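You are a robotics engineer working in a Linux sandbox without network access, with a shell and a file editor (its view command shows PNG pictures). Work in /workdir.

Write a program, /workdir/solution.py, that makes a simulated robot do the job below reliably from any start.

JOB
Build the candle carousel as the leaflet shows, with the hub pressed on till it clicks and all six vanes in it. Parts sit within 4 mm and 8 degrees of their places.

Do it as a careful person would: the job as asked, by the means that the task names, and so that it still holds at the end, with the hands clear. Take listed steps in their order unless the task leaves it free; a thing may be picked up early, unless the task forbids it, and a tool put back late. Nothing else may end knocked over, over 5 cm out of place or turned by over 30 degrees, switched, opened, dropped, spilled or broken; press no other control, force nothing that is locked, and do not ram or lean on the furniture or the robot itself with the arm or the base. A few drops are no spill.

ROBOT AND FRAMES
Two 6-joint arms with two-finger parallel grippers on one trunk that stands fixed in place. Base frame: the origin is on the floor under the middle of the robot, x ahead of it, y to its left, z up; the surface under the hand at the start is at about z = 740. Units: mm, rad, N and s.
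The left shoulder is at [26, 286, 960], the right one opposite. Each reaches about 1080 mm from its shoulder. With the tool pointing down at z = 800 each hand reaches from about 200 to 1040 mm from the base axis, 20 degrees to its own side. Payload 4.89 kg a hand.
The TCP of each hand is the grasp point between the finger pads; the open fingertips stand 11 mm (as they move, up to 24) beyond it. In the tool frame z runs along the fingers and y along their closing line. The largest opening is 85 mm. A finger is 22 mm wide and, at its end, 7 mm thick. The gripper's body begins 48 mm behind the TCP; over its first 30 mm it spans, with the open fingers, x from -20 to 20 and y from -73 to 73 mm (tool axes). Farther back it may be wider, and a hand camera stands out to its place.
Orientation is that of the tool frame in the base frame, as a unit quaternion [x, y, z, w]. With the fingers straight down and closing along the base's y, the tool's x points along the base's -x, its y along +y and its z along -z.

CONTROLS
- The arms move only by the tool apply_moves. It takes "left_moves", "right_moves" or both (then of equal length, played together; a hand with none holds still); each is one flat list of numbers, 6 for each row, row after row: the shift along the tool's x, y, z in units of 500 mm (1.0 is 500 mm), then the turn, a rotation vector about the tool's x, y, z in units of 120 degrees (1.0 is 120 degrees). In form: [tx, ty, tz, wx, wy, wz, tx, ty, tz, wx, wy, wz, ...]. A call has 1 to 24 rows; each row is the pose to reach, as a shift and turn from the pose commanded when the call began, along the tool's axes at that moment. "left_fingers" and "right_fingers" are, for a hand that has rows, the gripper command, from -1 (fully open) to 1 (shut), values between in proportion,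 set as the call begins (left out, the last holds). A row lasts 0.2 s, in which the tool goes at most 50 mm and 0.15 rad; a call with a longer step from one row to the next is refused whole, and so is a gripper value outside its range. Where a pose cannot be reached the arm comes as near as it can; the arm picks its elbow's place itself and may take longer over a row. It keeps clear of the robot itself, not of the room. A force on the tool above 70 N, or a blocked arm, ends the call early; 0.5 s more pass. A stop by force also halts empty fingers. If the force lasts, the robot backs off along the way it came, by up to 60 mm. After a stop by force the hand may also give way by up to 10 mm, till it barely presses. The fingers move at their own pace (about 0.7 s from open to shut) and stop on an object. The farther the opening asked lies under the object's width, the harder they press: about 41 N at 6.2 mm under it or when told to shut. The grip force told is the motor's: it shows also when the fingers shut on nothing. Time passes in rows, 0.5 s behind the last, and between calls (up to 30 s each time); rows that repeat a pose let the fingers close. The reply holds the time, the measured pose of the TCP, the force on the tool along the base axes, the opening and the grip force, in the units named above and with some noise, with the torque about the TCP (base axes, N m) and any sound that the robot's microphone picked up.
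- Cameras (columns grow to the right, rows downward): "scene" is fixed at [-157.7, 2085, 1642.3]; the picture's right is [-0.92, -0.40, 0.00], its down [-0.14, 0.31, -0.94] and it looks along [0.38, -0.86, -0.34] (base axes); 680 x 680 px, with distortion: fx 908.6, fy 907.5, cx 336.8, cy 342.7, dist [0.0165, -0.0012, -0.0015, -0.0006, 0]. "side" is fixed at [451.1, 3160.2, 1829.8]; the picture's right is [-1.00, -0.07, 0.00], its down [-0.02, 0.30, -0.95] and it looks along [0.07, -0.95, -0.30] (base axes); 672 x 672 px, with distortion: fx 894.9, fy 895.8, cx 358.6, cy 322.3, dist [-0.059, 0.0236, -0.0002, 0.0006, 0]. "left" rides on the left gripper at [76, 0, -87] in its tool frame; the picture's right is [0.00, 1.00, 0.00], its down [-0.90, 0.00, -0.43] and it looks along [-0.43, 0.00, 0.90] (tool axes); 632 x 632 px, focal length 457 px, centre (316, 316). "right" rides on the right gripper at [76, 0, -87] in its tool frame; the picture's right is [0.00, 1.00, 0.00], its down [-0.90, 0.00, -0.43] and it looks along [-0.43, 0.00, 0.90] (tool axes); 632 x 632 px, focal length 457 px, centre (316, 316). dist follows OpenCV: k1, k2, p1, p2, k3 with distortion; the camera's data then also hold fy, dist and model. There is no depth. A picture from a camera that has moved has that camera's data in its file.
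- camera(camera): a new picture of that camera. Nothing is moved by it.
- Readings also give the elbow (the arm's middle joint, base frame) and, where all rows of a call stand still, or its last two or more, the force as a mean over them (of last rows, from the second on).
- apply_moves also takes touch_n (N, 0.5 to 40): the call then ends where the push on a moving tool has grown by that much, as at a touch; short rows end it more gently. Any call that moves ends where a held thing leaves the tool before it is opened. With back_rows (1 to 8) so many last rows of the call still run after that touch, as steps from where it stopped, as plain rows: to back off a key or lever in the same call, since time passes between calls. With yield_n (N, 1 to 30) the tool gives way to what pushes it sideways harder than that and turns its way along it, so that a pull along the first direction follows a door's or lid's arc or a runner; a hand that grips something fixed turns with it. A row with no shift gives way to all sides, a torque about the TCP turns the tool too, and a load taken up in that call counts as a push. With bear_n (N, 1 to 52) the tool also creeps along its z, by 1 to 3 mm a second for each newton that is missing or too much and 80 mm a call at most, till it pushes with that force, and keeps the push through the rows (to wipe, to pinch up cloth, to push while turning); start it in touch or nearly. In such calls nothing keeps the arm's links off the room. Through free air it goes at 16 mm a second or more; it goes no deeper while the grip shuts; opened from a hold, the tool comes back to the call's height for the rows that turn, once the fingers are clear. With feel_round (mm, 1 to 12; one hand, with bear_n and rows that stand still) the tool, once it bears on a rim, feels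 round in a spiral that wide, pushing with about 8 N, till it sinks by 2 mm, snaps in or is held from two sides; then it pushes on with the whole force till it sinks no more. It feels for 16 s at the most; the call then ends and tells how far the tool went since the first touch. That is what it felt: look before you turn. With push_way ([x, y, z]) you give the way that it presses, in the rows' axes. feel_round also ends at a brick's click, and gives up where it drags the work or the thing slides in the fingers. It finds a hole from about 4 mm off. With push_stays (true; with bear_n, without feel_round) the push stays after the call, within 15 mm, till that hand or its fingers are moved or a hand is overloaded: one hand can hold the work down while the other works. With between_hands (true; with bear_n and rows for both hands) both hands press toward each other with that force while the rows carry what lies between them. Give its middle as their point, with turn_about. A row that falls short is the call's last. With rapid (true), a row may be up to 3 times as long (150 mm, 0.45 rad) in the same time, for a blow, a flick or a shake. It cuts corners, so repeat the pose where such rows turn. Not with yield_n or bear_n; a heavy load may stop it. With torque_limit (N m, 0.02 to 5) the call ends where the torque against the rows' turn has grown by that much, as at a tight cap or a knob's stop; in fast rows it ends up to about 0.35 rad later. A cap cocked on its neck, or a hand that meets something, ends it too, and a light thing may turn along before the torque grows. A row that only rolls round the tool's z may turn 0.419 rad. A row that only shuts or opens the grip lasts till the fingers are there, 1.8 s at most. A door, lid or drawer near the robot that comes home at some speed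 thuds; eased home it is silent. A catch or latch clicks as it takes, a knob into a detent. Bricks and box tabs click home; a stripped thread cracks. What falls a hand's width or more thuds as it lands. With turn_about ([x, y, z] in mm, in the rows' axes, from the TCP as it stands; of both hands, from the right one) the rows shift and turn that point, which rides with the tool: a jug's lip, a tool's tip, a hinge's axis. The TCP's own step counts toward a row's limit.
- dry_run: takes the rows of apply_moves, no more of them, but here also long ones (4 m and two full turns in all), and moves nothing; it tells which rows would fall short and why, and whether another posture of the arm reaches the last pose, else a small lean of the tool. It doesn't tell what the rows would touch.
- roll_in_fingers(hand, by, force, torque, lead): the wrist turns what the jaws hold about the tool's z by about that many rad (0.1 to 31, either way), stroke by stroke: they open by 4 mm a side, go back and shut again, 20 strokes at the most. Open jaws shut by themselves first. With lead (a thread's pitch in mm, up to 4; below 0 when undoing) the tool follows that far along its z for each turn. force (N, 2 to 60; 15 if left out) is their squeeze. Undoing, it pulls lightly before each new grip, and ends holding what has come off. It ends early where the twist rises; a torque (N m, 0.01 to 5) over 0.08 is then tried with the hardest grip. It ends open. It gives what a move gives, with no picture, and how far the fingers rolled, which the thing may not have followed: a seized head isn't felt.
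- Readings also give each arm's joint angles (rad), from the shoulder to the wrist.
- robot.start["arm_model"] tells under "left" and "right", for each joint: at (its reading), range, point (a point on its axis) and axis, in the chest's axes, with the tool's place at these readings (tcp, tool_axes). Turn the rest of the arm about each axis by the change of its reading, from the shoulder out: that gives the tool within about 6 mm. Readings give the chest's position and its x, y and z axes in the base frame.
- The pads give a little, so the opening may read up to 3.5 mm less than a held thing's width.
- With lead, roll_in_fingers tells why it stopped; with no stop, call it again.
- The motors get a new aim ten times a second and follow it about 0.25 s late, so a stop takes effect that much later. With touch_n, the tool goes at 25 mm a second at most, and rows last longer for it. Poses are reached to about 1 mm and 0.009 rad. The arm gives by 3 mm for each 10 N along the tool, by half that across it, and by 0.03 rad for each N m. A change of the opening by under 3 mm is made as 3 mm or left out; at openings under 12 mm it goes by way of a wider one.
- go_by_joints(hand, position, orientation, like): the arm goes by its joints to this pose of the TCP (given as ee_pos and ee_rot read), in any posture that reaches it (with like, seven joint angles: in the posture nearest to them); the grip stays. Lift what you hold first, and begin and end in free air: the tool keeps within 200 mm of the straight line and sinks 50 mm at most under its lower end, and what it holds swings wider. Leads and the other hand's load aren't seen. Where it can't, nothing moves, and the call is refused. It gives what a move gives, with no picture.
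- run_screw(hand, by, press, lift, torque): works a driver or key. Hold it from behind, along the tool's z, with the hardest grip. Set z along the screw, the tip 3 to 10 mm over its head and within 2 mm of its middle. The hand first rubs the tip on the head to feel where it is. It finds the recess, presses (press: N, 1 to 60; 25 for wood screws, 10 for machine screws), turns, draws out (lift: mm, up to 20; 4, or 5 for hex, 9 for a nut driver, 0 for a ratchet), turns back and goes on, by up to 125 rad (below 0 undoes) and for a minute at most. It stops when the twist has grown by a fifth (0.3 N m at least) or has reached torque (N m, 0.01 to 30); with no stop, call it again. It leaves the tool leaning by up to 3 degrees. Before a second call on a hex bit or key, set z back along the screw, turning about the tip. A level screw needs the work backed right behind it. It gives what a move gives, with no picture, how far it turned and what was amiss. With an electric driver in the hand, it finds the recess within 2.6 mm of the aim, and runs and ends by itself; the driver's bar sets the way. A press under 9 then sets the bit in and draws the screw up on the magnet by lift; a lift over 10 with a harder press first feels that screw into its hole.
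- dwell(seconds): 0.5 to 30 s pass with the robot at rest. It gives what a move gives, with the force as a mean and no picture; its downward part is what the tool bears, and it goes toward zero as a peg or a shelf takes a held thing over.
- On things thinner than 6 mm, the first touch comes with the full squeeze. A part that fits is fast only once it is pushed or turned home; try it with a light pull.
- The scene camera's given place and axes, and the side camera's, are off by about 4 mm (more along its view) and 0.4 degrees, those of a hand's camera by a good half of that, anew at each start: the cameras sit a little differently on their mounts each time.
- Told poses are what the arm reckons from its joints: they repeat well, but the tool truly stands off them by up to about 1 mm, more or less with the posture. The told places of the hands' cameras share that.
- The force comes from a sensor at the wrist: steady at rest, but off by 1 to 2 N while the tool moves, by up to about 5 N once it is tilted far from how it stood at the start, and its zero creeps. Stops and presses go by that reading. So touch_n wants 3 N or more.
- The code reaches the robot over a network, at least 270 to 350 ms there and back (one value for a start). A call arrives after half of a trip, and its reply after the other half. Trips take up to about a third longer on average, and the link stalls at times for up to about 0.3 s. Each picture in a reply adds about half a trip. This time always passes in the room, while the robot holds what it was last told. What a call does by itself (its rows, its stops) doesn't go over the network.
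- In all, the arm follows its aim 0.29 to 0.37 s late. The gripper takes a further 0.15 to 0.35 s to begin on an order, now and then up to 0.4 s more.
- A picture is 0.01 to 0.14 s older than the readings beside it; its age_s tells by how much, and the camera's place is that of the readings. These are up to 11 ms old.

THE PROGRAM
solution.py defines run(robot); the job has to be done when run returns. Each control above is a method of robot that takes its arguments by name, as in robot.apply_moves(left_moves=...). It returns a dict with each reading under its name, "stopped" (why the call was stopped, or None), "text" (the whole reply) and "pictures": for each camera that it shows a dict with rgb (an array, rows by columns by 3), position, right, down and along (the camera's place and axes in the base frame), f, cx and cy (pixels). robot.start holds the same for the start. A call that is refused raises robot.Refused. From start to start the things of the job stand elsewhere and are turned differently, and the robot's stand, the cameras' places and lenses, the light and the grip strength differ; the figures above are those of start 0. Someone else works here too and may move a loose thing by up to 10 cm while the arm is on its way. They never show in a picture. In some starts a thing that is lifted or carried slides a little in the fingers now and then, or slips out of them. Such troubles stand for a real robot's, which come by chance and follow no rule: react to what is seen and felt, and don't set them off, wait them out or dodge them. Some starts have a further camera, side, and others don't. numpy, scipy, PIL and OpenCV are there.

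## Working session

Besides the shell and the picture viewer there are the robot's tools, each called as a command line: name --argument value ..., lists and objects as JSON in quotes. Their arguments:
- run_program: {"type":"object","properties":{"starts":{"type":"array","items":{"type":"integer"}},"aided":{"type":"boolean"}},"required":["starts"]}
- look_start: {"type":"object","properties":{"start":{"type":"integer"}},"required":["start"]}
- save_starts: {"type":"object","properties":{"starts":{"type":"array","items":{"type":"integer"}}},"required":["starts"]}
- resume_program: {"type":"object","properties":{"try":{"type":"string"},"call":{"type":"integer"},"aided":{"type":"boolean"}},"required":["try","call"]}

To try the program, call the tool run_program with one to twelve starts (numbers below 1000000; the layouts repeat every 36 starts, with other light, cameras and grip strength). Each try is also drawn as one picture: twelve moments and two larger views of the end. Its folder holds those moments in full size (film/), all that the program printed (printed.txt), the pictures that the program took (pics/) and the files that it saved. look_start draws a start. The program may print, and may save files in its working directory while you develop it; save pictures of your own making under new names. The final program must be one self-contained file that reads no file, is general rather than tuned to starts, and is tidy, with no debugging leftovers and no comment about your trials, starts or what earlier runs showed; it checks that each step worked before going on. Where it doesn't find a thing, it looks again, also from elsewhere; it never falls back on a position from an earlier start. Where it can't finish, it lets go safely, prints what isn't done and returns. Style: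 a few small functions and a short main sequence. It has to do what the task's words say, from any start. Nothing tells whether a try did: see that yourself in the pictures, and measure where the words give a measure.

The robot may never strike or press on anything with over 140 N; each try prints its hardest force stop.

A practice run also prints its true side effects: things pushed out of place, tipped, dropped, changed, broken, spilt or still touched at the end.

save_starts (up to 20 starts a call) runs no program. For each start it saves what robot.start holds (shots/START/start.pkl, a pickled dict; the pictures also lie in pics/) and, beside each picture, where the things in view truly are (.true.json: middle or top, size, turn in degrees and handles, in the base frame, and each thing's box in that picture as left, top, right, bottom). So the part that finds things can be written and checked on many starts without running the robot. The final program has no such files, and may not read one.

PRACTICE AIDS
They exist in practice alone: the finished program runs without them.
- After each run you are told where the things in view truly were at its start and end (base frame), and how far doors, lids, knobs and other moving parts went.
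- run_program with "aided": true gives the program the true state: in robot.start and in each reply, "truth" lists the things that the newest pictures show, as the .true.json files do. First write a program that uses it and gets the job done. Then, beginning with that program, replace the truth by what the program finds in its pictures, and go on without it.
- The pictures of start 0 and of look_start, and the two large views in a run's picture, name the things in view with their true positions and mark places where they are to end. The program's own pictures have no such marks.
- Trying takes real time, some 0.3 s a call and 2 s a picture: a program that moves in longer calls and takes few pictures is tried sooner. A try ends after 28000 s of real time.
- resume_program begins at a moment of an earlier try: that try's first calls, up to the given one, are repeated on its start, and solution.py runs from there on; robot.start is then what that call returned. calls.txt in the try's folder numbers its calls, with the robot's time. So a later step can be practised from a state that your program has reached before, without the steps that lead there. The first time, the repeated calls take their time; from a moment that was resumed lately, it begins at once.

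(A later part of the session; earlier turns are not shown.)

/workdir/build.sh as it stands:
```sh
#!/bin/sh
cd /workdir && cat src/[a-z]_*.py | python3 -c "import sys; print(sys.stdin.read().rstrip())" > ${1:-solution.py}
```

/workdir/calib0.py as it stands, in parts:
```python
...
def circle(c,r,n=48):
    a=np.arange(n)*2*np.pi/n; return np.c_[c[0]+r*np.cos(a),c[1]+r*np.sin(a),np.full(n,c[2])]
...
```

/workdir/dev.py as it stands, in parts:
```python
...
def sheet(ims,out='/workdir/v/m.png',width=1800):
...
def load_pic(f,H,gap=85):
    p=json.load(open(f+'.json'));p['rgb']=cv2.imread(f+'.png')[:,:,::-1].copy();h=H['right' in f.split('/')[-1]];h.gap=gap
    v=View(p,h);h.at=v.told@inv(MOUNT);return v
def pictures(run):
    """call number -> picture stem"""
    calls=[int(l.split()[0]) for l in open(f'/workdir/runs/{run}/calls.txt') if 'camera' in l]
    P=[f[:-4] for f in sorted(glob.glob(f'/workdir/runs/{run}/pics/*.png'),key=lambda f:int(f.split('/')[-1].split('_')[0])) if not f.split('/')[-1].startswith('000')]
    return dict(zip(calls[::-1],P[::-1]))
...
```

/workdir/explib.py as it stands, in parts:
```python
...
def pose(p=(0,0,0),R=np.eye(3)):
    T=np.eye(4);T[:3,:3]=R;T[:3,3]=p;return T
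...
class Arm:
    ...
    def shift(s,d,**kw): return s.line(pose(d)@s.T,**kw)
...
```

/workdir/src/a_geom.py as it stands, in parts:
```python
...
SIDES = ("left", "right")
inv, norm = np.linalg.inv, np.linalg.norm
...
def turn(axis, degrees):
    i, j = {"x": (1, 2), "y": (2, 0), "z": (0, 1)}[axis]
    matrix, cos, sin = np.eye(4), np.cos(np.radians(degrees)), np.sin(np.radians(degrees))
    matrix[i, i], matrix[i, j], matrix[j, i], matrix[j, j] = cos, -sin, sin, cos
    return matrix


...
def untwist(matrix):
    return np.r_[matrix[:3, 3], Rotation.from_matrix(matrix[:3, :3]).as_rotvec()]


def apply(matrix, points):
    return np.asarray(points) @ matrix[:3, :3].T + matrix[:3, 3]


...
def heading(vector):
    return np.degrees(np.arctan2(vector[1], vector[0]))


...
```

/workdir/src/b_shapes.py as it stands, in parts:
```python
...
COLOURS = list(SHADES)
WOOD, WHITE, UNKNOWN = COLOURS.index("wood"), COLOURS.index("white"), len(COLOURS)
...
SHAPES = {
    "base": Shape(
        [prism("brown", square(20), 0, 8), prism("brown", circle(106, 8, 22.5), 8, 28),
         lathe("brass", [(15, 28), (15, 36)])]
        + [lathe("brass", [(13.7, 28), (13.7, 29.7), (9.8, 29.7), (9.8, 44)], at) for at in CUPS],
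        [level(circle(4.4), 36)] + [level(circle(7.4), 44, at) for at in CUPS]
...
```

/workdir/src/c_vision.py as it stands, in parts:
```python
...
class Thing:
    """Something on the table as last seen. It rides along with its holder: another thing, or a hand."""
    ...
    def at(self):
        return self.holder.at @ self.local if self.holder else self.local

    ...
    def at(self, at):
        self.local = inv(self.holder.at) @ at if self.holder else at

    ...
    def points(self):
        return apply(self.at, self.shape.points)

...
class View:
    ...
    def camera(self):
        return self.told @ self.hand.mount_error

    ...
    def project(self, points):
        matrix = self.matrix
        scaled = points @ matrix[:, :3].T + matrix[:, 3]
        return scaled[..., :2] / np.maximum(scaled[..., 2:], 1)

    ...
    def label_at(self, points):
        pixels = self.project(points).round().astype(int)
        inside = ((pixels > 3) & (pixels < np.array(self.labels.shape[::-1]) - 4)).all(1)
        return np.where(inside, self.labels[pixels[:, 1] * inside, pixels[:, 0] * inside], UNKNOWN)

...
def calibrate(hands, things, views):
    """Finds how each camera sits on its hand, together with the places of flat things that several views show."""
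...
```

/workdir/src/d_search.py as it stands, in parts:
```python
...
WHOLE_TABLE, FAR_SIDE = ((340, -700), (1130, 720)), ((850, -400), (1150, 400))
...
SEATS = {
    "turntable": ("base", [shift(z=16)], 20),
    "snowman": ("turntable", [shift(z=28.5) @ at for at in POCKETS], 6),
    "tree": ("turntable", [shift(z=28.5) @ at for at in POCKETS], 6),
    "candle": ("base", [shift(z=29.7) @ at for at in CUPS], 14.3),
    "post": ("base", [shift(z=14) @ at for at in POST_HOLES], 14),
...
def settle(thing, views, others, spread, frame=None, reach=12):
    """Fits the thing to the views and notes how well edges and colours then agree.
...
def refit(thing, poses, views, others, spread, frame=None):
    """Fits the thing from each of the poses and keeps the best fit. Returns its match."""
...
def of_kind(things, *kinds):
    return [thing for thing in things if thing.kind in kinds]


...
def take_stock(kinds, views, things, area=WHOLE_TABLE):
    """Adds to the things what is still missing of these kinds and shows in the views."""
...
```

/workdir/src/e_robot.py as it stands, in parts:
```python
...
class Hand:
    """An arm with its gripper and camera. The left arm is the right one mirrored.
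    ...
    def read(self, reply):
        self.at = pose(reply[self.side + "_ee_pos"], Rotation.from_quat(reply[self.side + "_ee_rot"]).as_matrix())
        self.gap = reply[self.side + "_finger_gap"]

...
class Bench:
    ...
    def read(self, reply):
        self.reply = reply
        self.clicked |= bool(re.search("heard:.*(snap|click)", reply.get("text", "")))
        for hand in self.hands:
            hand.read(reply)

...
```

run_program --starts '[1008,1009,1010,1011,1012,1013,1014,1015,1016,1017,1018,1019]'

```text
start 1008: the program ran to its end; ended at 866 s after 443 calls; force stops 0; side effects: none; picture: runs/030_start1008/film.png
truly, at the start (base frame, mm): carousel base middle [753.0, 7.0, 762.0], turned -106.0 degrees; carousel turntable middle [553.0, -218.0, 820.0], turned -154.0 degrees; wooden tree middle [582.0, -64.0, 772.0], turned -87.0 degrees; wooden tree middle [737.0, -420.0, 772.0], turned 161.0 degrees; wooden snowman middle [882.0, -416.0, 772.0], turned -96.0 degrees; turned post middle [899.0, -189.0, 819.0], turned -117.0 degrees; red candle middle [849.0, -163.0, 780.0], turned -117.0 degrees; turned post middle [873.0, -238.0, 819.0], turned -117.0 degrees; red candle middle [824.0, -212.0, 780.0], turned -117.0 degrees; turned post middle [848.0, -287.0, 819.0], turned -117.0 degrees; red candle middle [799.0, -261.0, 780.0], turned -117.0 degrees; turned post middle [823.0, -335.0, 819.0], turned -117.0 degrees; red candle middle [773.0, -310.0, 780.0], turned -117.0 degrees; cross yoke middle [776.0, 308.0, 746.0], turned -58.0 degrees; fan vane middle [527.0, 515.0, 751.0], turned -104.0 degrees; fan vane middle [618.0, 360.0, 765.0], turned 1.0 degrees
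truly, at the end (base frame, mm): carousel base middle [753.0, 7.0, 762.0], turned -106.0 degrees; carousel turntable middle [753.0, 7.0, 843.0], turned -120.0 degrees; wooden tree middle [753.0, -28.0, 816.0], turned -28.0 degrees; wooden tree middle [723.0, 25.0, 816.0], turned 163.0 degrees; wooden snowman middle [785.0, 25.0, 817.0], turned -73.0 degrees; turned post middle [684.0, -32.0, 825.0], turned -108.0 degrees; red candle middle [731.0, -70.0, 804.0], turned -15.0 degrees; turned post middle [792.0, -63.0, 825.0], turned -108.0 degrees; red candle middle [676.0, 29.0, 804.0], turned -91.0 degrees; turned post middle [713.0, 76.0, 825.0], turned -91.0 degrees; red candle middle [830.0, -15.0, 804.0], turned -31.0 degrees; turned post middle [822.0, 46.0, 825.0], turned -92.0 degrees; red candle middle [775.0, 84.0, 804.0], turned -91.0 degrees; cross yoke middle [753.0, 7.0, 889.0], turned -150.0 degrees; fan vane middle [737.0, 74.0, 932.0], turned 104.0 degrees; fan vane middle [820.0, -12.0, 932.0], turned -16.0 degrees
The carousel is built.

start 1009: the program ran to its end; ended at 916 s after 475 calls; force stops 0; side effects: none; picture: runs/030_start1009/film.png
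truly, at the start (base frame, mm): carousel base middle [817.0, -23.0, 762.0], turned 169.0 degrees; carousel turntable middle [717.0, -259.0, 820.0], turned 95.0 degrees; wooden tree middle [834.0, -195.0, 772.0], turned -61.0 degrees; wooden tree middle [693.0, -369.0, 772.0], turned 75.0 degrees; wooden snowman middle [674.0, -425.0, 772.0], turned 30.0 degrees; turned post middle [890.0, -292.0, 819.0], turned -95.0 degrees; red candle middle [834.0, -287.0, 780.0], turned -95.0 degrees; turned post middle [885.0, -347.0, 819.0], turned -95.0 degrees; red candle middle [829.0, -342.0, 780.0], turned -95.0 degrees; turned post middle [879.0, -402.0, 819.0], turned -95.0 degrees; red candle middle [824.0, -396.0, 780.0], turned -95.0 degrees; turned post middle [874.0, -456.0, 819.0], turned -95.0 degrees; red candle middle [818.0, -451.0, 780.0], turned -95.0 degrees; cross yoke middle [838.0, 265.0, 746.0], turned -2.0 degrees; fan vane middle [669.0, 345.0, 765.0], turned 0.0 degrees; fan vane middle [687.0, 475.0, 751.0], turned 53.0 degrees
truly, at the end (base frame, mm): carousel base middle [817.0, -23.0, 762.0], turned 169.0 degrees; carousel turntable middle [817.0, -22.0, 843.0], turned 125.0 degrees; wooden tree middle [785.0, -8.0, 816.0], turned -85.0 degrees; wooden tree middle [820.0, -58.0, 816.0], turned 156.0 degrees; wooden snowman middle [847.0, -2.0, 817.0], turned 68.0 degrees; turned post middle [751.0, -67.0, 825.0], turned -72.0 degrees; red candle middle [738.0, -8.0, 804.0], turned -26.0 degrees; turned post middle [772.0, 43.0, 825.0], turned -72.0 degrees; red candle middle [802.0, -101.0, 804.0], turned -55.0 degrees; turned post middle [862.0, -88.0, 825.0], turned -73.0 degrees; red candle middle [832.0, 56.0, 804.0], turned -116.0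 degrees; turned post middle [883.0, 23.0, 825.0], turned -72.0 degrees; red candle middle [895.0, -38.0, 804.0], turned -11.0 degrees; cross yoke middle [817.0, -22.0, 889.0], turned -56.0 degrees; fan vane middle [870.0, -67.0, 932.0], turned -40.0 degrees; fan vane middle [882.0, 1.0, 932.0], turned 20.0 degrees
The carousel is built.

start 1010: the program ran to its end; ended at 831 s after 444 calls; force stops 0; side effects: none; picture: runs/030_start1010/film.png
truly, at the start (base frame, mm): carousel base middle [751.0, 22.0, 762.0], turned -89.0 degrees; carousel turntable middle [625.0, -228.0, 835.0], turned 118.0 degrees; wooden tree middle [690.0, -455.0, 772.0], turned 9.0 degrees; wooden tree middle [683.0, -352.0, 772.0], turned 1.0 degrees; wooden snowman middle [581.0, -105.0, 772.0], turned 0.0 degrees; turned post middle [903.0, -157.0, 819.0], turned -101.0 degrees; red candle middle [848.0, -147.0, 780.0], turned -101.0 degrees; turned post middle [893.0, -211.0, 819.0], turned -101.0 degrees; red candle middle [838.0, -201.0, 780.0], turned -101.0 degrees; turned post middle [883.0, -265.0, 819.0], turned -101.0 degrees; red candle middle [828.0, -255.0, 780.0], turned -101.0 degrees; turned post middle [872.0, -319.0, 819.0], turned -101.0 degrees; red candle middle [817.0, -309.0, 780.0], turned -101.0 degrees; cross yoke middle [773.0, 283.0, 746.0], turned -72.0 degrees; fan vane middle [636.0, 432.0, 765.0], turned -3.0 degrees; fan vane middle [634.0, 386.0, 765.0], turned -3.0 degrees
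truly, at the end (base frame, mm): carousel base middle [751.0, 22.0, 762.0], turned -90.0 degrees; carousel turntable middle [751.0, 22.0, 843.0], turned 136.0 degrees; wooden tree middle [717.0, 31.0, 816.0], turned 28.0 degrees; wooden tree middle [761.0, -12.0, 816.0], turned 92.0 degrees; wooden snowman middle [776.0, 48.0, 816.0], turned 47.0 degrees; turned post middle [695.0, -35.0, 825.0], turned -91.0 degrees; red candle middle [671.0, 21.0, 804.0], turned -15.0 degrees; turned post middle [694.0, 78.0, 825.0], turned -76.0 degrees; red candle middle [752.0, -58.0, 804.0], turned -59.0 degrees; turned post middle [808.0, -34.0, 825.0], turned -92.0 degrees; red candle middle [750.0, 102.0, 804.0], turned -119.0 degrees; turned post middle [807.0, 79.0, 825.0], turned -76.0 degrees; red candle middle [831.0, 23.0, 804.0], turned -104.0 degrees; cross yoke middle [751.0, 22.0, 889.0], turned -135.0 degrees; fan vane middle [716.0, 82.0, 932.0], turned 120.0 degrees; fan vane middle [821.0, 23.0, 932.0], turned 0.0 degrees
The carousel is built.

start 1011: the program ran to its end; ended at 937 s after 472 calls; force stops 0; side effects: none; picture: runs/030_start1011/film.png
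truly, at the start (base frame, mm): carousel base middle [689.0, 22.0, 762.0], turned -88.0 degrees; carousel turntable middle [456.0, -34.0, 827.0], turned -145.0 degrees; wooden tree middle [492.0, -345.0, 772.0], turned -65.0 degrees; wooden tree middle [559.0, -360.0, 772.0], turned -124.0 degrees; wooden snowman middle [557.0, -264.0, 772.0], turned -128.0 degrees; turned post middle [717.0, -169.0, 819.0], turned -72.0 degrees; red candle middle [663.0, -186.0, 780.0], turned -72.0 degrees; turned post middle [733.0, -221.0, 819.0], turned -72.0 degrees; red candle middle [680.0, -238.0, 780.0], turned -72.0 degrees; turned post middle [750.0, -274.0, 819.0], turned -72.0 degrees; red candle middle [696.0, -291.0, 780.0], turned -72.0 degrees; turned post middle [766.0, -326.0, 819.0], turned -72.0 degrees; red candle middle [713.0, -343.0, 780.0], turned -72.0 degrees; cross yoke middle [695.0, 280.0, 746.0], turned -45.0 degrees; fan vane middle [697.0, 552.0, 751.0], turned -42.0 degrees; fan vane middle [512.0, 555.0, 751.0], turned 53.0 degrees
truly, at the end (base frame, mm): carousel base middle [689.0, 22.0, 762.0], turned -88.0 degrees; carousel turntable middle [690.0, 22.0, 843.0], turned -133.0 degrees; wooden tree middle [682.0, -12.0, 816.0], turned -1.0 degrees; wooden tree middle [664.0, 47.0, 816.0], turned -96.0 degrees; wooden snowman middle [725.0, 32.0, 817.0], turned -136.0 degrees; turned post middle [635.0, -36.0, 825.0], turned -59.0 degrees; red candle middle [609.0, 20.0, 804.0], turned -73.0 degrees; turned post middle [631.0, 77.0, 825.0], turned -43.0 degrees; red candle middle [692.0, -58.0, 804.0], turned 2.0 degrees; turned post middle [747.0, -33.0, 825.0], turned -59.0 degrees; red candle middle [687.0, 102.0, 804.0], turned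 -88.0 degrees; turned post middle [744.0, 80.0, 825.0], turned -43.0 degrees; red candle middle [769.0, 25.0, 804.0], turned -163.0 degrees; cross yoke middle [689.0, 22.0, 889.0], turned -43.0 degrees; fan vane middle [629.0, 54.0, 932.0], turned 152.0 degrees; fan vane middle [693.0, -47.0, 932.0], turned -88.0 degrees
The carousel is built.

start 1012: the program ran to its end; ended at 883 s after 447 calls; force stops 0; side effects: none; picture: runs/030_start1012/film.png
truly, at the start (base frame, mm): carousel base middle [770.0, 113.0, 762.0], turned -91.0 degrees; carousel turntable middle [575.0, -148.0, 835.0], turned -128.0 degrees; wooden tree middle [609.0, -338.0, 772.0], turned 129.0 degrees; wooden tree middle [830.0, -31.0, 772.0], turned -51.0 degrees; wooden snowman middle [694.0, -28.0, 772.0], turned 154.0 degrees; turned post middle [752.0, -123.0, 819.0], turned -71.0 degrees; red candle middle [699.0, -142.0, 780.0], turned -71.0 degrees; turned post middle [770.0, -175.0, 819.0], turned -71.0 degrees; red candle middle [717.0, -193.0, 780.0], turned -71.0 degrees; turned post middle [788.0, -227.0, 819.0], turned -71.0 degrees; red candle middle [736.0, -245.0, 780.0], turned -71.0 degrees; turned post middle [807.0, -279.0, 819.0], turned -71.0 degrees; red candle middle [754.0, -297.0, 780.0], turned -71.0 degrees; cross yoke middle [810.0, 376.0, 746.0], turned 174.0 degrees; fan vane middle [619.0, 495.0, 765.0], turned 0.0 degrees; fan vane middle [619.0, 449.0, 765.0], turned 0.0 degrees
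truly, at the end (base frame, mm): carousel base middle [770.0, 113.0, 762.0], turned -91.0 degrees; carousel turntable middle [770.0, 113.0, 843.0], turned -104.0 degrees; wooden tree middle [736.0, 122.0, 816.0], turned 157.0 degrees; wooden tree middle [779.0, 79.0, 816.0], turned 18.0 degrees; wooden snowman middle [795.0, 139.0, 817.0], turned -143.0 degrees; turned post middle [712.0, 58.0, 825.0], turned -46.0 degrees; red candle middle [689.0, 115.0, 804.0], turned -62.0 degrees; turned post middle [713.0, 170.0, 825.0], turned -46.0 degrees; red candle middle [768.0, 33.0, 804.0], turned -31.0 degrees; turned post middle [825.0, 56.0, 825.0], turned -46.0 degrees; red candle middle [771.0, 193.0, 804.0], turned -46.0 degrees; turned post middle [827.0, 169.0, 825.0], turned -63.0 degrees; red candle middle [850.0, 112.0, 804.0], turned 14.0 degrees; cross yoke middle [770.0, 113.0, 889.0], turned 134.0 degrees; fan vane middle [710.0, 78.0, 932.0], turned -149.0 degrees; fan vane middle [769.0, 183.0, 932.0], turned 91.0 degrees
The carousel is built.

start 1013: the program ran to its end; ended at 917 s after 481 calls; force stops 0; side effects: none; picture: runs/030_start1013/film.png
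truly, at the start (base frame, mm): carousel base middle [700.0, 40.0, 762.0], turned -90.0 degrees; carousel turntable middle [574.0, -174.0, 835.0], turned 90.0 degrees; wooden tree middle [685.0, -377.0, 772.0], turned 98.0 degrees; wooden tree middle [871.0, -340.0, 772.0], turned -69.0 degrees; wooden snowman middle [579.0, -311.0, 772.0], turned 33.0 degrees; turned post middle [800.0, -196.0, 819.0], turned -88.0 degrees; red candle middle [744.0, -197.0, 780.0], turned -88.0 degrees; turned post middle [802.0, -251.0, 819.0], turned -88.0 degrees; red candle middle [746.0, -252.0, 780.0], turned -88.0 degrees; turned post middle [804.0, -306.0, 819.0], turned -88.0 degrees; red candle middle [748.0, -307.0, 780.0], turned -88.0 degrees; turned post middle [805.0, -360.0, 819.0], turned -88.0 degrees; red candle middle [749.0, -362.0, 780.0], turned -88.0 degrees; cross yoke middle [750.0, 287.0, 746.0], turned -50.0 degrees; fan vane middle [615.0, 466.0, 753.0], turned 172.0 degrees; fan vane middle [608.0, 391.0, 765.0], turned -6.0 degrees
truly, at the end (base frame, mm): carousel base middle [700.0, 40.0, 762.0], turned -90.0 degrees; carousel turntable middle [700.0, 40.0, 843.0], turned 106.0 degrees; wooden tree middle [675.0, 65.0, 816.0], turned 41.0 degrees; wooden tree middle [692.0, 6.0, 816.0], turned -5.0 degrees; wooden snowman middle [735.0, 50.0, 817.0], turned 71.0 degrees; turned post middle [644.0, -17.0, 825.0], turned -64.0 degrees; red candle middle [620.0, 40.0, 804.0], turned -16.0 degrees; turned post middle [643.0, 96.0, 825.0], turned -62.0 degrees; red candle middle [700.0, -40.0, 804.0], turned -18.0 degrees; turned post middle [757.0, -16.0, 825.0], turned -62.0 degrees; red candle middle [700.0, 120.0, 804.0], turned -104.0 degrees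; turned post middle [756.0, 96.0, 825.0], turned -59.0 degrees; red candle middle [780.0, 40.0, 804.0], turned -162.0 degrees; cross yoke middle [700.0, 40.0, 889.0], turned -135.0 degrees; fan vane middle [642.0, 3.0, 933.0], turned -148.0 degrees; fan vane middle [698.0, 109.0, 932.0], turned 92.0 degrees
Trying again: the tree slipped out of the fingers
Trying again: the tree has to be moved into the open first
The carousel is built.

start 1014: the program ran to its end; ended at 937 s after 467 calls; force stops 0; side effects: none; picture: runs/030_start1014/film.png
truly, at the start (base frame, mm): carousel base middle [688.0, -89.0, 762.0], turned -113.0 degrees; carousel turntable middle [464.0, -149.0, 827.0], turned -78.0 degrees; wooden tree middle [591.0, -304.0, 772.0], turned 59.0 degrees; wooden tree middle [663.0, -529.0, 772.0], turned -53.0 degrees; wooden snowman middle [491.0, -459.0, 772.0], turned -28.0 degrees; turned post middle [744.0, -290.0, 819.0], turned -90.0 degrees; red candle middle [688.0, -290.0, 780.0], turned -90.0 degrees; turned post middle [744.0, -345.0, 819.0], turned -90.0 degrees; red candle middle [688.0, -345.0, 780.0], turned -90.0 degrees; turned post middle [744.0, -400.0, 819.0], turned -90.0 degrees; red candle middle [688.0, -400.0, 780.0], turned -90.0 degrees; turned post middle [744.0, -455.0, 819.0], turned -90.0 degrees; red candle middle [688.0, -455.0, 780.0], turned -90.0 degrees; cross yoke middle [714.0, 188.0, 746.0], turned 18.0 degrees; fan vane middle [586.0, 424.0, 751.0], turned -10.0 degrees; fan vane middle [416.0, 357.0, 751.0], turned 53.0 degrees
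truly, at the end (base frame, mm): carousel base middle [688.0, -89.0, 762.0], turned -113.0 degrees; carousel turntable middle [688.0, -89.0, 843.0], turned -52.0 degrees; wooden tree middle [660.0, -110.0, 816.0], turned 83.0 degrees; wooden tree middle [683.0, -54.0, 816.0], turned -105.0 degrees; wooden snowman middle [721.0, -102.0, 817.0], turned -17.0 degrees; turned post middle [614.0, -118.0, 825.0], turned -70.0 degrees; red candle middle [656.0, -162.0, 804.0], turned -7.0 degrees; turned post middle [718.0, -162.0, 825.0], turned -84.0 degrees; red candle middle [614.0, -57.0, 804.0], turned -68.0 degrees; turned post middle [657.0, -15.0, 825.0], turned -53.0 degrees; red candle middle [762.0, -120.0, 804.0], turned 52.0 degrees; turned post middle [761.0, -59.0, 825.0], turned -52.0 degrees; red candle middle [719.0, -15.0, 804.0], turned -113.0 degrees; cross yoke middle [688.0, -88.0, 889.0], turned 22.0 degrees; fan vane middle [757.0, -97.0, 932.0], turned -7.0 degrees; fan vane middle [715.0, -152.0, 933.0], turned -67.0 degrees
Trying again: the vane has to be moved into the open first
The carousel is built.

start 1015: the program ran to its end; ended at 894 s after 447 calls; force stops 0; side effects: none; picture: runs/030_start1015/film.png
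truly, at the start (base frame, mm): carousel base middle [654.0, -130.0, 762.0], turned 176.0 degrees; carousel turntable middle [498.0, -365.0, 835.0], turned -73.0 degrees; wooden tree middle [817.0, -278.0, 772.0], turned -28.0 degrees; wooden tree middle [453.0, -173.0, 772.0], turned 85.0 degrees; wooden snowman middle [707.0, -556.0, 772.0], turned -4.0 degrees; turned post middle [676.0, -313.0, 819.0], turned -90.0 degrees; red candle middle [620.0, -313.0, 780.0], turned -90.0 degrees; turned post middle [676.0, -368.0, 819.0], turned -90.0 degrees; red candle middle [620.0, -368.0, 780.0], turned -90.0 degrees; turned post middle [676.0, -423.0, 819.0], turned -90.0 degrees; red candle middle [620.0, -423.0, 780.0], turned -90.0 degrees; turned post middle [676.0, -478.0, 819.0], turned -90.0 degrees; red candle middle [620.0, -478.0, 780.0], turned -90.0 degrees; cross yoke middle [701.0, 122.0, 746.0], turned -68.0 degrees; fan vane middle [611.0, 376.0, 751.0], turned -1.0 degrees; fan vane middle [527.0, 252.0, 765.0], turned -1.0 degrees
truly, at the end (base frame, mm): carousel base middle [654.0, -130.0, 762.0], turned 176.0 degrees; carousel turntable middle [654.0, -130.0, 843.0], turned -47.0 degrees; wooden tree middle [647.0, -96.0, 816.0], turned -77.0 degrees; wooden tree middle [628.0, -155.0, 816.0], turned 100.0 degrees; wooden snowman middle [688.0, -141.0, 817.0], turned 11.0 degrees; turned post middle [593.0, -183.0, 825.0], turned -87.0 degrees; red candle middle [574.0, -124.0, 804.0], turned -35.0 degrees; turned post middle [601.0, -70.0, 825.0], turned -51.0 degrees; red candle middle [648.0, -210.0, 804.0], turned -64.0 degrees; turned post middle [706.0, -191.0, 825.0], turned -65.0 degrees; red candle middle [660.0, -50.0, 804.0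], turned -154.0 degrees; turned post middle [714.0, -79.0, 825.0], turned -65.0 degrees; cross yoke middle [654.0, -131.0, 889.0], turned -49.0 degrees; fan vane middle [621.0, -69.0, 932.0], turned 118.0 degrees; fan vane middle [585.0, -129.0, 932.0], turned 178.0 degrees; fan vane middle [687.0, -191.0, 932.0], turned -62.0 degrees
The carousel is built.

start 1016: the program ran to its end; ended at 813 s after 422 calls; force stops 0; side effects: none; picture: runs/030_start1016/film.png
truly, at the start (base frame, mm): carousel base middle [763.0, 98.0, 762.0], turned -70.0 degrees; carousel turntable middle [532.0, -143.0, 820.0], turned -165.0 degrees; wooden tree middle [708.0, -86.0, 772.0], turned 49.0 degrees; wooden tree middle [889.0, -249.0, 772.0], turned 128.0 degrees; wooden snowman middle [702.0, -177.0, 772.0], turned 6.0 degrees; turned post middle [818.0, -117.0, 819.0], turned -90.0 degrees; red candle middle [762.0, -118.0, 780.0], turned -90.0 degrees; turned post middle [818.0, -173.0, 819.0], turned -90.0 degrees; red candle middle [762.0, -173.0, 780.0], turned -90.0 degrees; turned post middle [818.0, -228.0, 819.0], turned -90.0 degrees; red candle middle [762.0, -228.0, 780.0], turned -90.0 degrees; turned post middle [818.0, -283.0, 819.0], turned -90.0 degrees; red candle middle [762.0, -283.0, 780.0], turned -90.0 degrees; cross yoke middle [908.0, 413.0, 746.0], turned -4.0 degrees; fan vane middle [612.0, 632.0, 751.0], turned 160.0 degrees; fan vane middle [625.0, 463.0, 765.0], turned 0.0 degrees
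truly, at the end (base frame, mm): carousel base middle [763.0, 98.0, 762.0], turned -70.0 degrees; carousel turntable middle [763.0, 98.0, 843.0], turned -160.0 degrees; wooden tree middle [740.0, 71.0, 816.0], turned 72.0 degrees; wooden tree middle [751.0, 132.0, 816.0], turned -31.0 degrees; wooden snowman middle [798.0, 92.0, 816.0], turned 47.0 degrees; turned post middle [729.0, 26.0, 825.0], turned -85.0 degrees; red candle middle [687.0, 70.0, 804.0], turned -10.0 degrees; turned post middle [690.0, 131.0, 825.0], turned -55.0 degrees; red candle middle [790.0, 23.0, 804.0], turned -70.0 degrees; turned post middle [836.0, 65.0, 825.0], turned -71.0 degrees; red candle middle [735.0, 173.0, 804.0], turned -129.0 degrees; turned post middle [796.0, 170.0, 825.0], turned -55.0 degrees; red candle middle [838.0, 125.0, 804.0], turned -24.0 degrees; cross yoke middle [763.0, 98.0, 889.0], turned -24.0 degrees; fan vane middle [694.0, 110.0, 932.0], turned 171.0 degrees; fan vane middle [738.0, 163.0, 933.0], turned 111.0 degrees
The carousel is built.

start 1017: the program ran to its end; ended at 971 s after 500 calls; force stops 0; side effects: none; picture: runs/030_start1017/film.png
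truly, at the start (base frame, mm): carousel base middle [509.0, 71.0, 762.0], turned 84.0 degrees; carousel turntable middle [431.0, -122.0, 820.0], turned -170.0 degrees; wooden tree middle [809.0, -219.0, 772.0], turned -15.0 degrees; wooden tree middle [491.0, -424.0, 772.0], turned 111.0 degrees; wooden snowman middle [609.0, -141.0, 772.0], turned -34.0 degrees; turned post middle [726.0, -165.0, 819.0], turned -88.0 degrees; red candle middle [670.0, -167.0, 780.0], turned -88.0 degrees; turned post middle [728.0, -220.0, 819.0], turned -88.0 degrees; red candle middle [672.0, -222.0, 780.0], turned -88.0 degrees; turned post middle [730.0, -275.0, 819.0], turned -88.0 degrees; red candle middle [674.0, -277.0, 780.0], turned -88.0 degrees; turned post middle [732.0, -330.0, 819.0], turned -88.0 degrees; red candle middle [676.0, -332.0, 780.0], turned -88.0 degrees; cross yoke middle [817.0, 325.0, 746.0], turned -174.0 degrees; fan vane middle [645.0, 428.0, 751.0], turned 25.0 degrees; fan vane middle [420.0, 366.0, 751.0], turned -110.0 degrees
truly, at the end (base frame, mm): carousel base middle [509.0, 71.0, 762.0], turned 84.0 degrees; carousel turntable middle [510.0, 71.0, 843.0], turned -171.0 degrees; wooden tree middle [482.0, 48.0, 816.0], turned -81.0 degrees; wooden tree middle [543.0, 58.0, 816.0], turned -72.0 degrees; wooden snowman middle [504.0, 106.0, 816.0], turned 67.0 degrees; turned post middle [447.0, 21.0, 825.0], turned -67.0 degrees; red candle middle [501.0, -9.0, 804.0], turned -80.0 degrees; turned post middle [559.0, 9.0, 826.0], turned -67.0 degrees; red candle middle [429.0, 80.0, 804.0], turned -51.0 degrees; turned post middle [458.0, 133.0, 826.0], turned -51.0 degrees; red candle middle [589.0, 62.0, 804.0], turned 69.0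 degrees; turned post middle [572.0, 121.0, 825.0], turned -35.0 degrees; red candle middle [518.0, 150.0, 804.0], turned -80.0 degrees; cross yoke middle [509.0, 71.0, 889.0], turned 129.0 degrees; fan vane middle [522.0, 3.0, 932.0], turned -80.0 degrees; fan vane middle [563.0, 115.0, 932.0], turned 40.0 degrees
Trying again: the fingers did not shut on the yoke
The carousel is built.

start 1018: the program ran to its end; ended at 890 s after 464 calls; force stops 0; side effects: none; picture: runs/030_start1018/film.png
truly, at the start (base frame, mm): carousel base middle [885.0, 30.0, 762.0], turned 89.0 degrees; carousel turntable middle [621.0, -210.0, 820.0], turned 15.0 degrees; wooden tree middle [639.0, -13.0, 772.0], turned 176.0 degrees; wooden tree middle [733.0, -9.0, 772.0], turned 63.0 degrees; wooden snowman middle [812.0, -356.0, 772.0], turned -87.0 degrees; turned post middle [913.0, -124.0, 819.0], turned -92.0 degrees; red candle middle [857.0, -122.0, 780.0], turned -92.0 degrees; turned post middle [911.0, -179.0, 819.0], turned -92.0 degrees; red candle middle [855.0, -177.0, 780.0], turned -92.0 degrees; turned post middle [909.0, -234.0, 819.0], turned -92.0 degrees; red candle middle [853.0, -232.0, 780.0], turned -92.0 degrees; turned post middle [906.0, -289.0, 819.0], turned -92.0 degrees; red candle middle [850.0, -287.0, 780.0], turned -92.0 degrees; cross yoke middle [845.0, 281.0, 746.0], turned -53.0 degrees; fan vane middle [854.0, 518.0, 751.0], turned -35.0 degrees; fan vane middle [689.0, 343.0, 765.0], turned -4.0 degrees
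truly, at the end (base frame, mm): carousel base middle [852.0, 49.0, 762.0], turned 84.0 degrees; carousel turntable middle [852.0, 49.0, 843.0], turned -175.0 degrees; wooden tree middle [884.0, 34.0, 816.0], turned -73.0 degrees; wooden tree middle [823.0, 29.0, 816.0], turned 85.0 degrees; wooden snowman middle [849.0, 86.0, 816.0], turned 8.0 degrees; turned post middle [790.0, -2.0, 825.0], turned -82.0 degrees; red candle middle [773.0, 57.0, 804.0], turned -20.0 degrees; turned post middle [802.0, 111.0, 825.0], turned -67.0 degrees; red candle middle [844.0, -30.0, 804.0], turned -80.0 degrees; turned post middle [903.0, -13.0, 825.0], turned -58.0 degrees; red candle middle [860.0, 129.0, 804.0], turned -98.0 degrees; turned post middle [914.0, 100.0, 825.0], turned -67.0 degrees; red candle middle [932.0, 41.0, 804.0], turned -16.0 degrees; cross yoke middle [852.0, 49.0, 889.0], turned -141.0 degrees; fan vane middle [857.0, -20.0, 932.0], turned -85.0 degrees; fan vane middle [847.0, 118.0, 933.0], turned 94.0 degrees
The carousel is built.

start 1019: the program ran to its end; ended at 1195 s after 568 calls; force stops 0; side effects: none; picture: runs/030_start1019/film.png
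truly, at the start (base frame, mm): carousel base middle [704.0, 20.0, 762.0], turned -178.0 degrees; carousel turntable middle [552.0, -228.0, 820.0], turned -64.0 degrees; wooden tree middle [510.0, -324.0, 772.0], turned 125.0 degrees; wooden tree middle [718.0, -439.0, 772.0], turned 170.0 degrees; wooden snowman middle [600.0, -351.0, 772.0], turned 88.0 degrees; turned post middle [720.0, -155.0, 819.0], turned -82.0 degrees; red candle middle [664.0, -163.0, 780.0], turned -82.0 degrees; turned post middle [727.0, -210.0, 819.0], turned -82.0 degrees; red candle middle [672.0, -217.0, 780.0], turned -82.0 degrees; turned post middle [735.0, -264.0, 819.0], turned -82.0 degrees; red candle middle [679.0, -272.0, 780.0], turned -82.0 degrees; turned post middle [742.0, -319.0, 819.0], turned -82.0 degrees; red candle middle [687.0, -326.0, 780.0], turned -82.0 degrees; cross yoke middle [694.0, 273.0, 746.0], turned -34.0 degrees; fan vane middle [560.0, 521.0, 751.0], turned -93.0 degrees; fan vane middle [699.0, 455.0, 751.0], turned -35.0 degrees
truly, at the end (base frame, mm): carousel base middle [704.0, 20.0, 762.0], turned -178.0 degrees; carousel turntable middle [703.0, 20.0, 843.0], turned 46.0 degrees; wooden tree middle [729.0, -4.0, 816.0], turned -111.0 degrees; wooden tree middle [669.0, 10.0, 816.0], turned 150.0 degrees; wooden snowman middle [712.0, 56.0, 817.0], turned 150.0 degrees; turned post middle [649.0, -39.0, 825.0], turned -73.0 degrees; red candle middle [624.0, 18.0, 804.0], turned -73.0 degrees; turned post middle [645.0, 75.0, 825.0], turned -58.0 degrees; red candle middle [706.0, -60.0, 804.0], turned -73.0 degrees; turned post middle [762.0, -34.0, 825.0], turned -59.0 degrees; red candle middle [700.0, 100.0, 804.0], turned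 -133.0 degrees; turned post middle [758.0, 78.0, 825.0], turned -43.0 degrees; red candle middle [784.0, 23.0, 804.0], turned -101.0 degrees; cross yoke middle [704.0, 20.0, 889.0], turned -43.0 degrees; fan vane middle [765.0, 53.0, 932.0], turned 28.0 degrees; fan vane middle [701.0, -49.0, 932.0], turned -92.0 degrees
Trying again: the tree slipped out of the fingers
Trying again: the tree has to be moved into the open first
Trying again: the tree slipped out of the fingers
Trying again: the tree has to be moved into the open first
Trying again: the vane has to be moved into the open first
The carousel is built.
```

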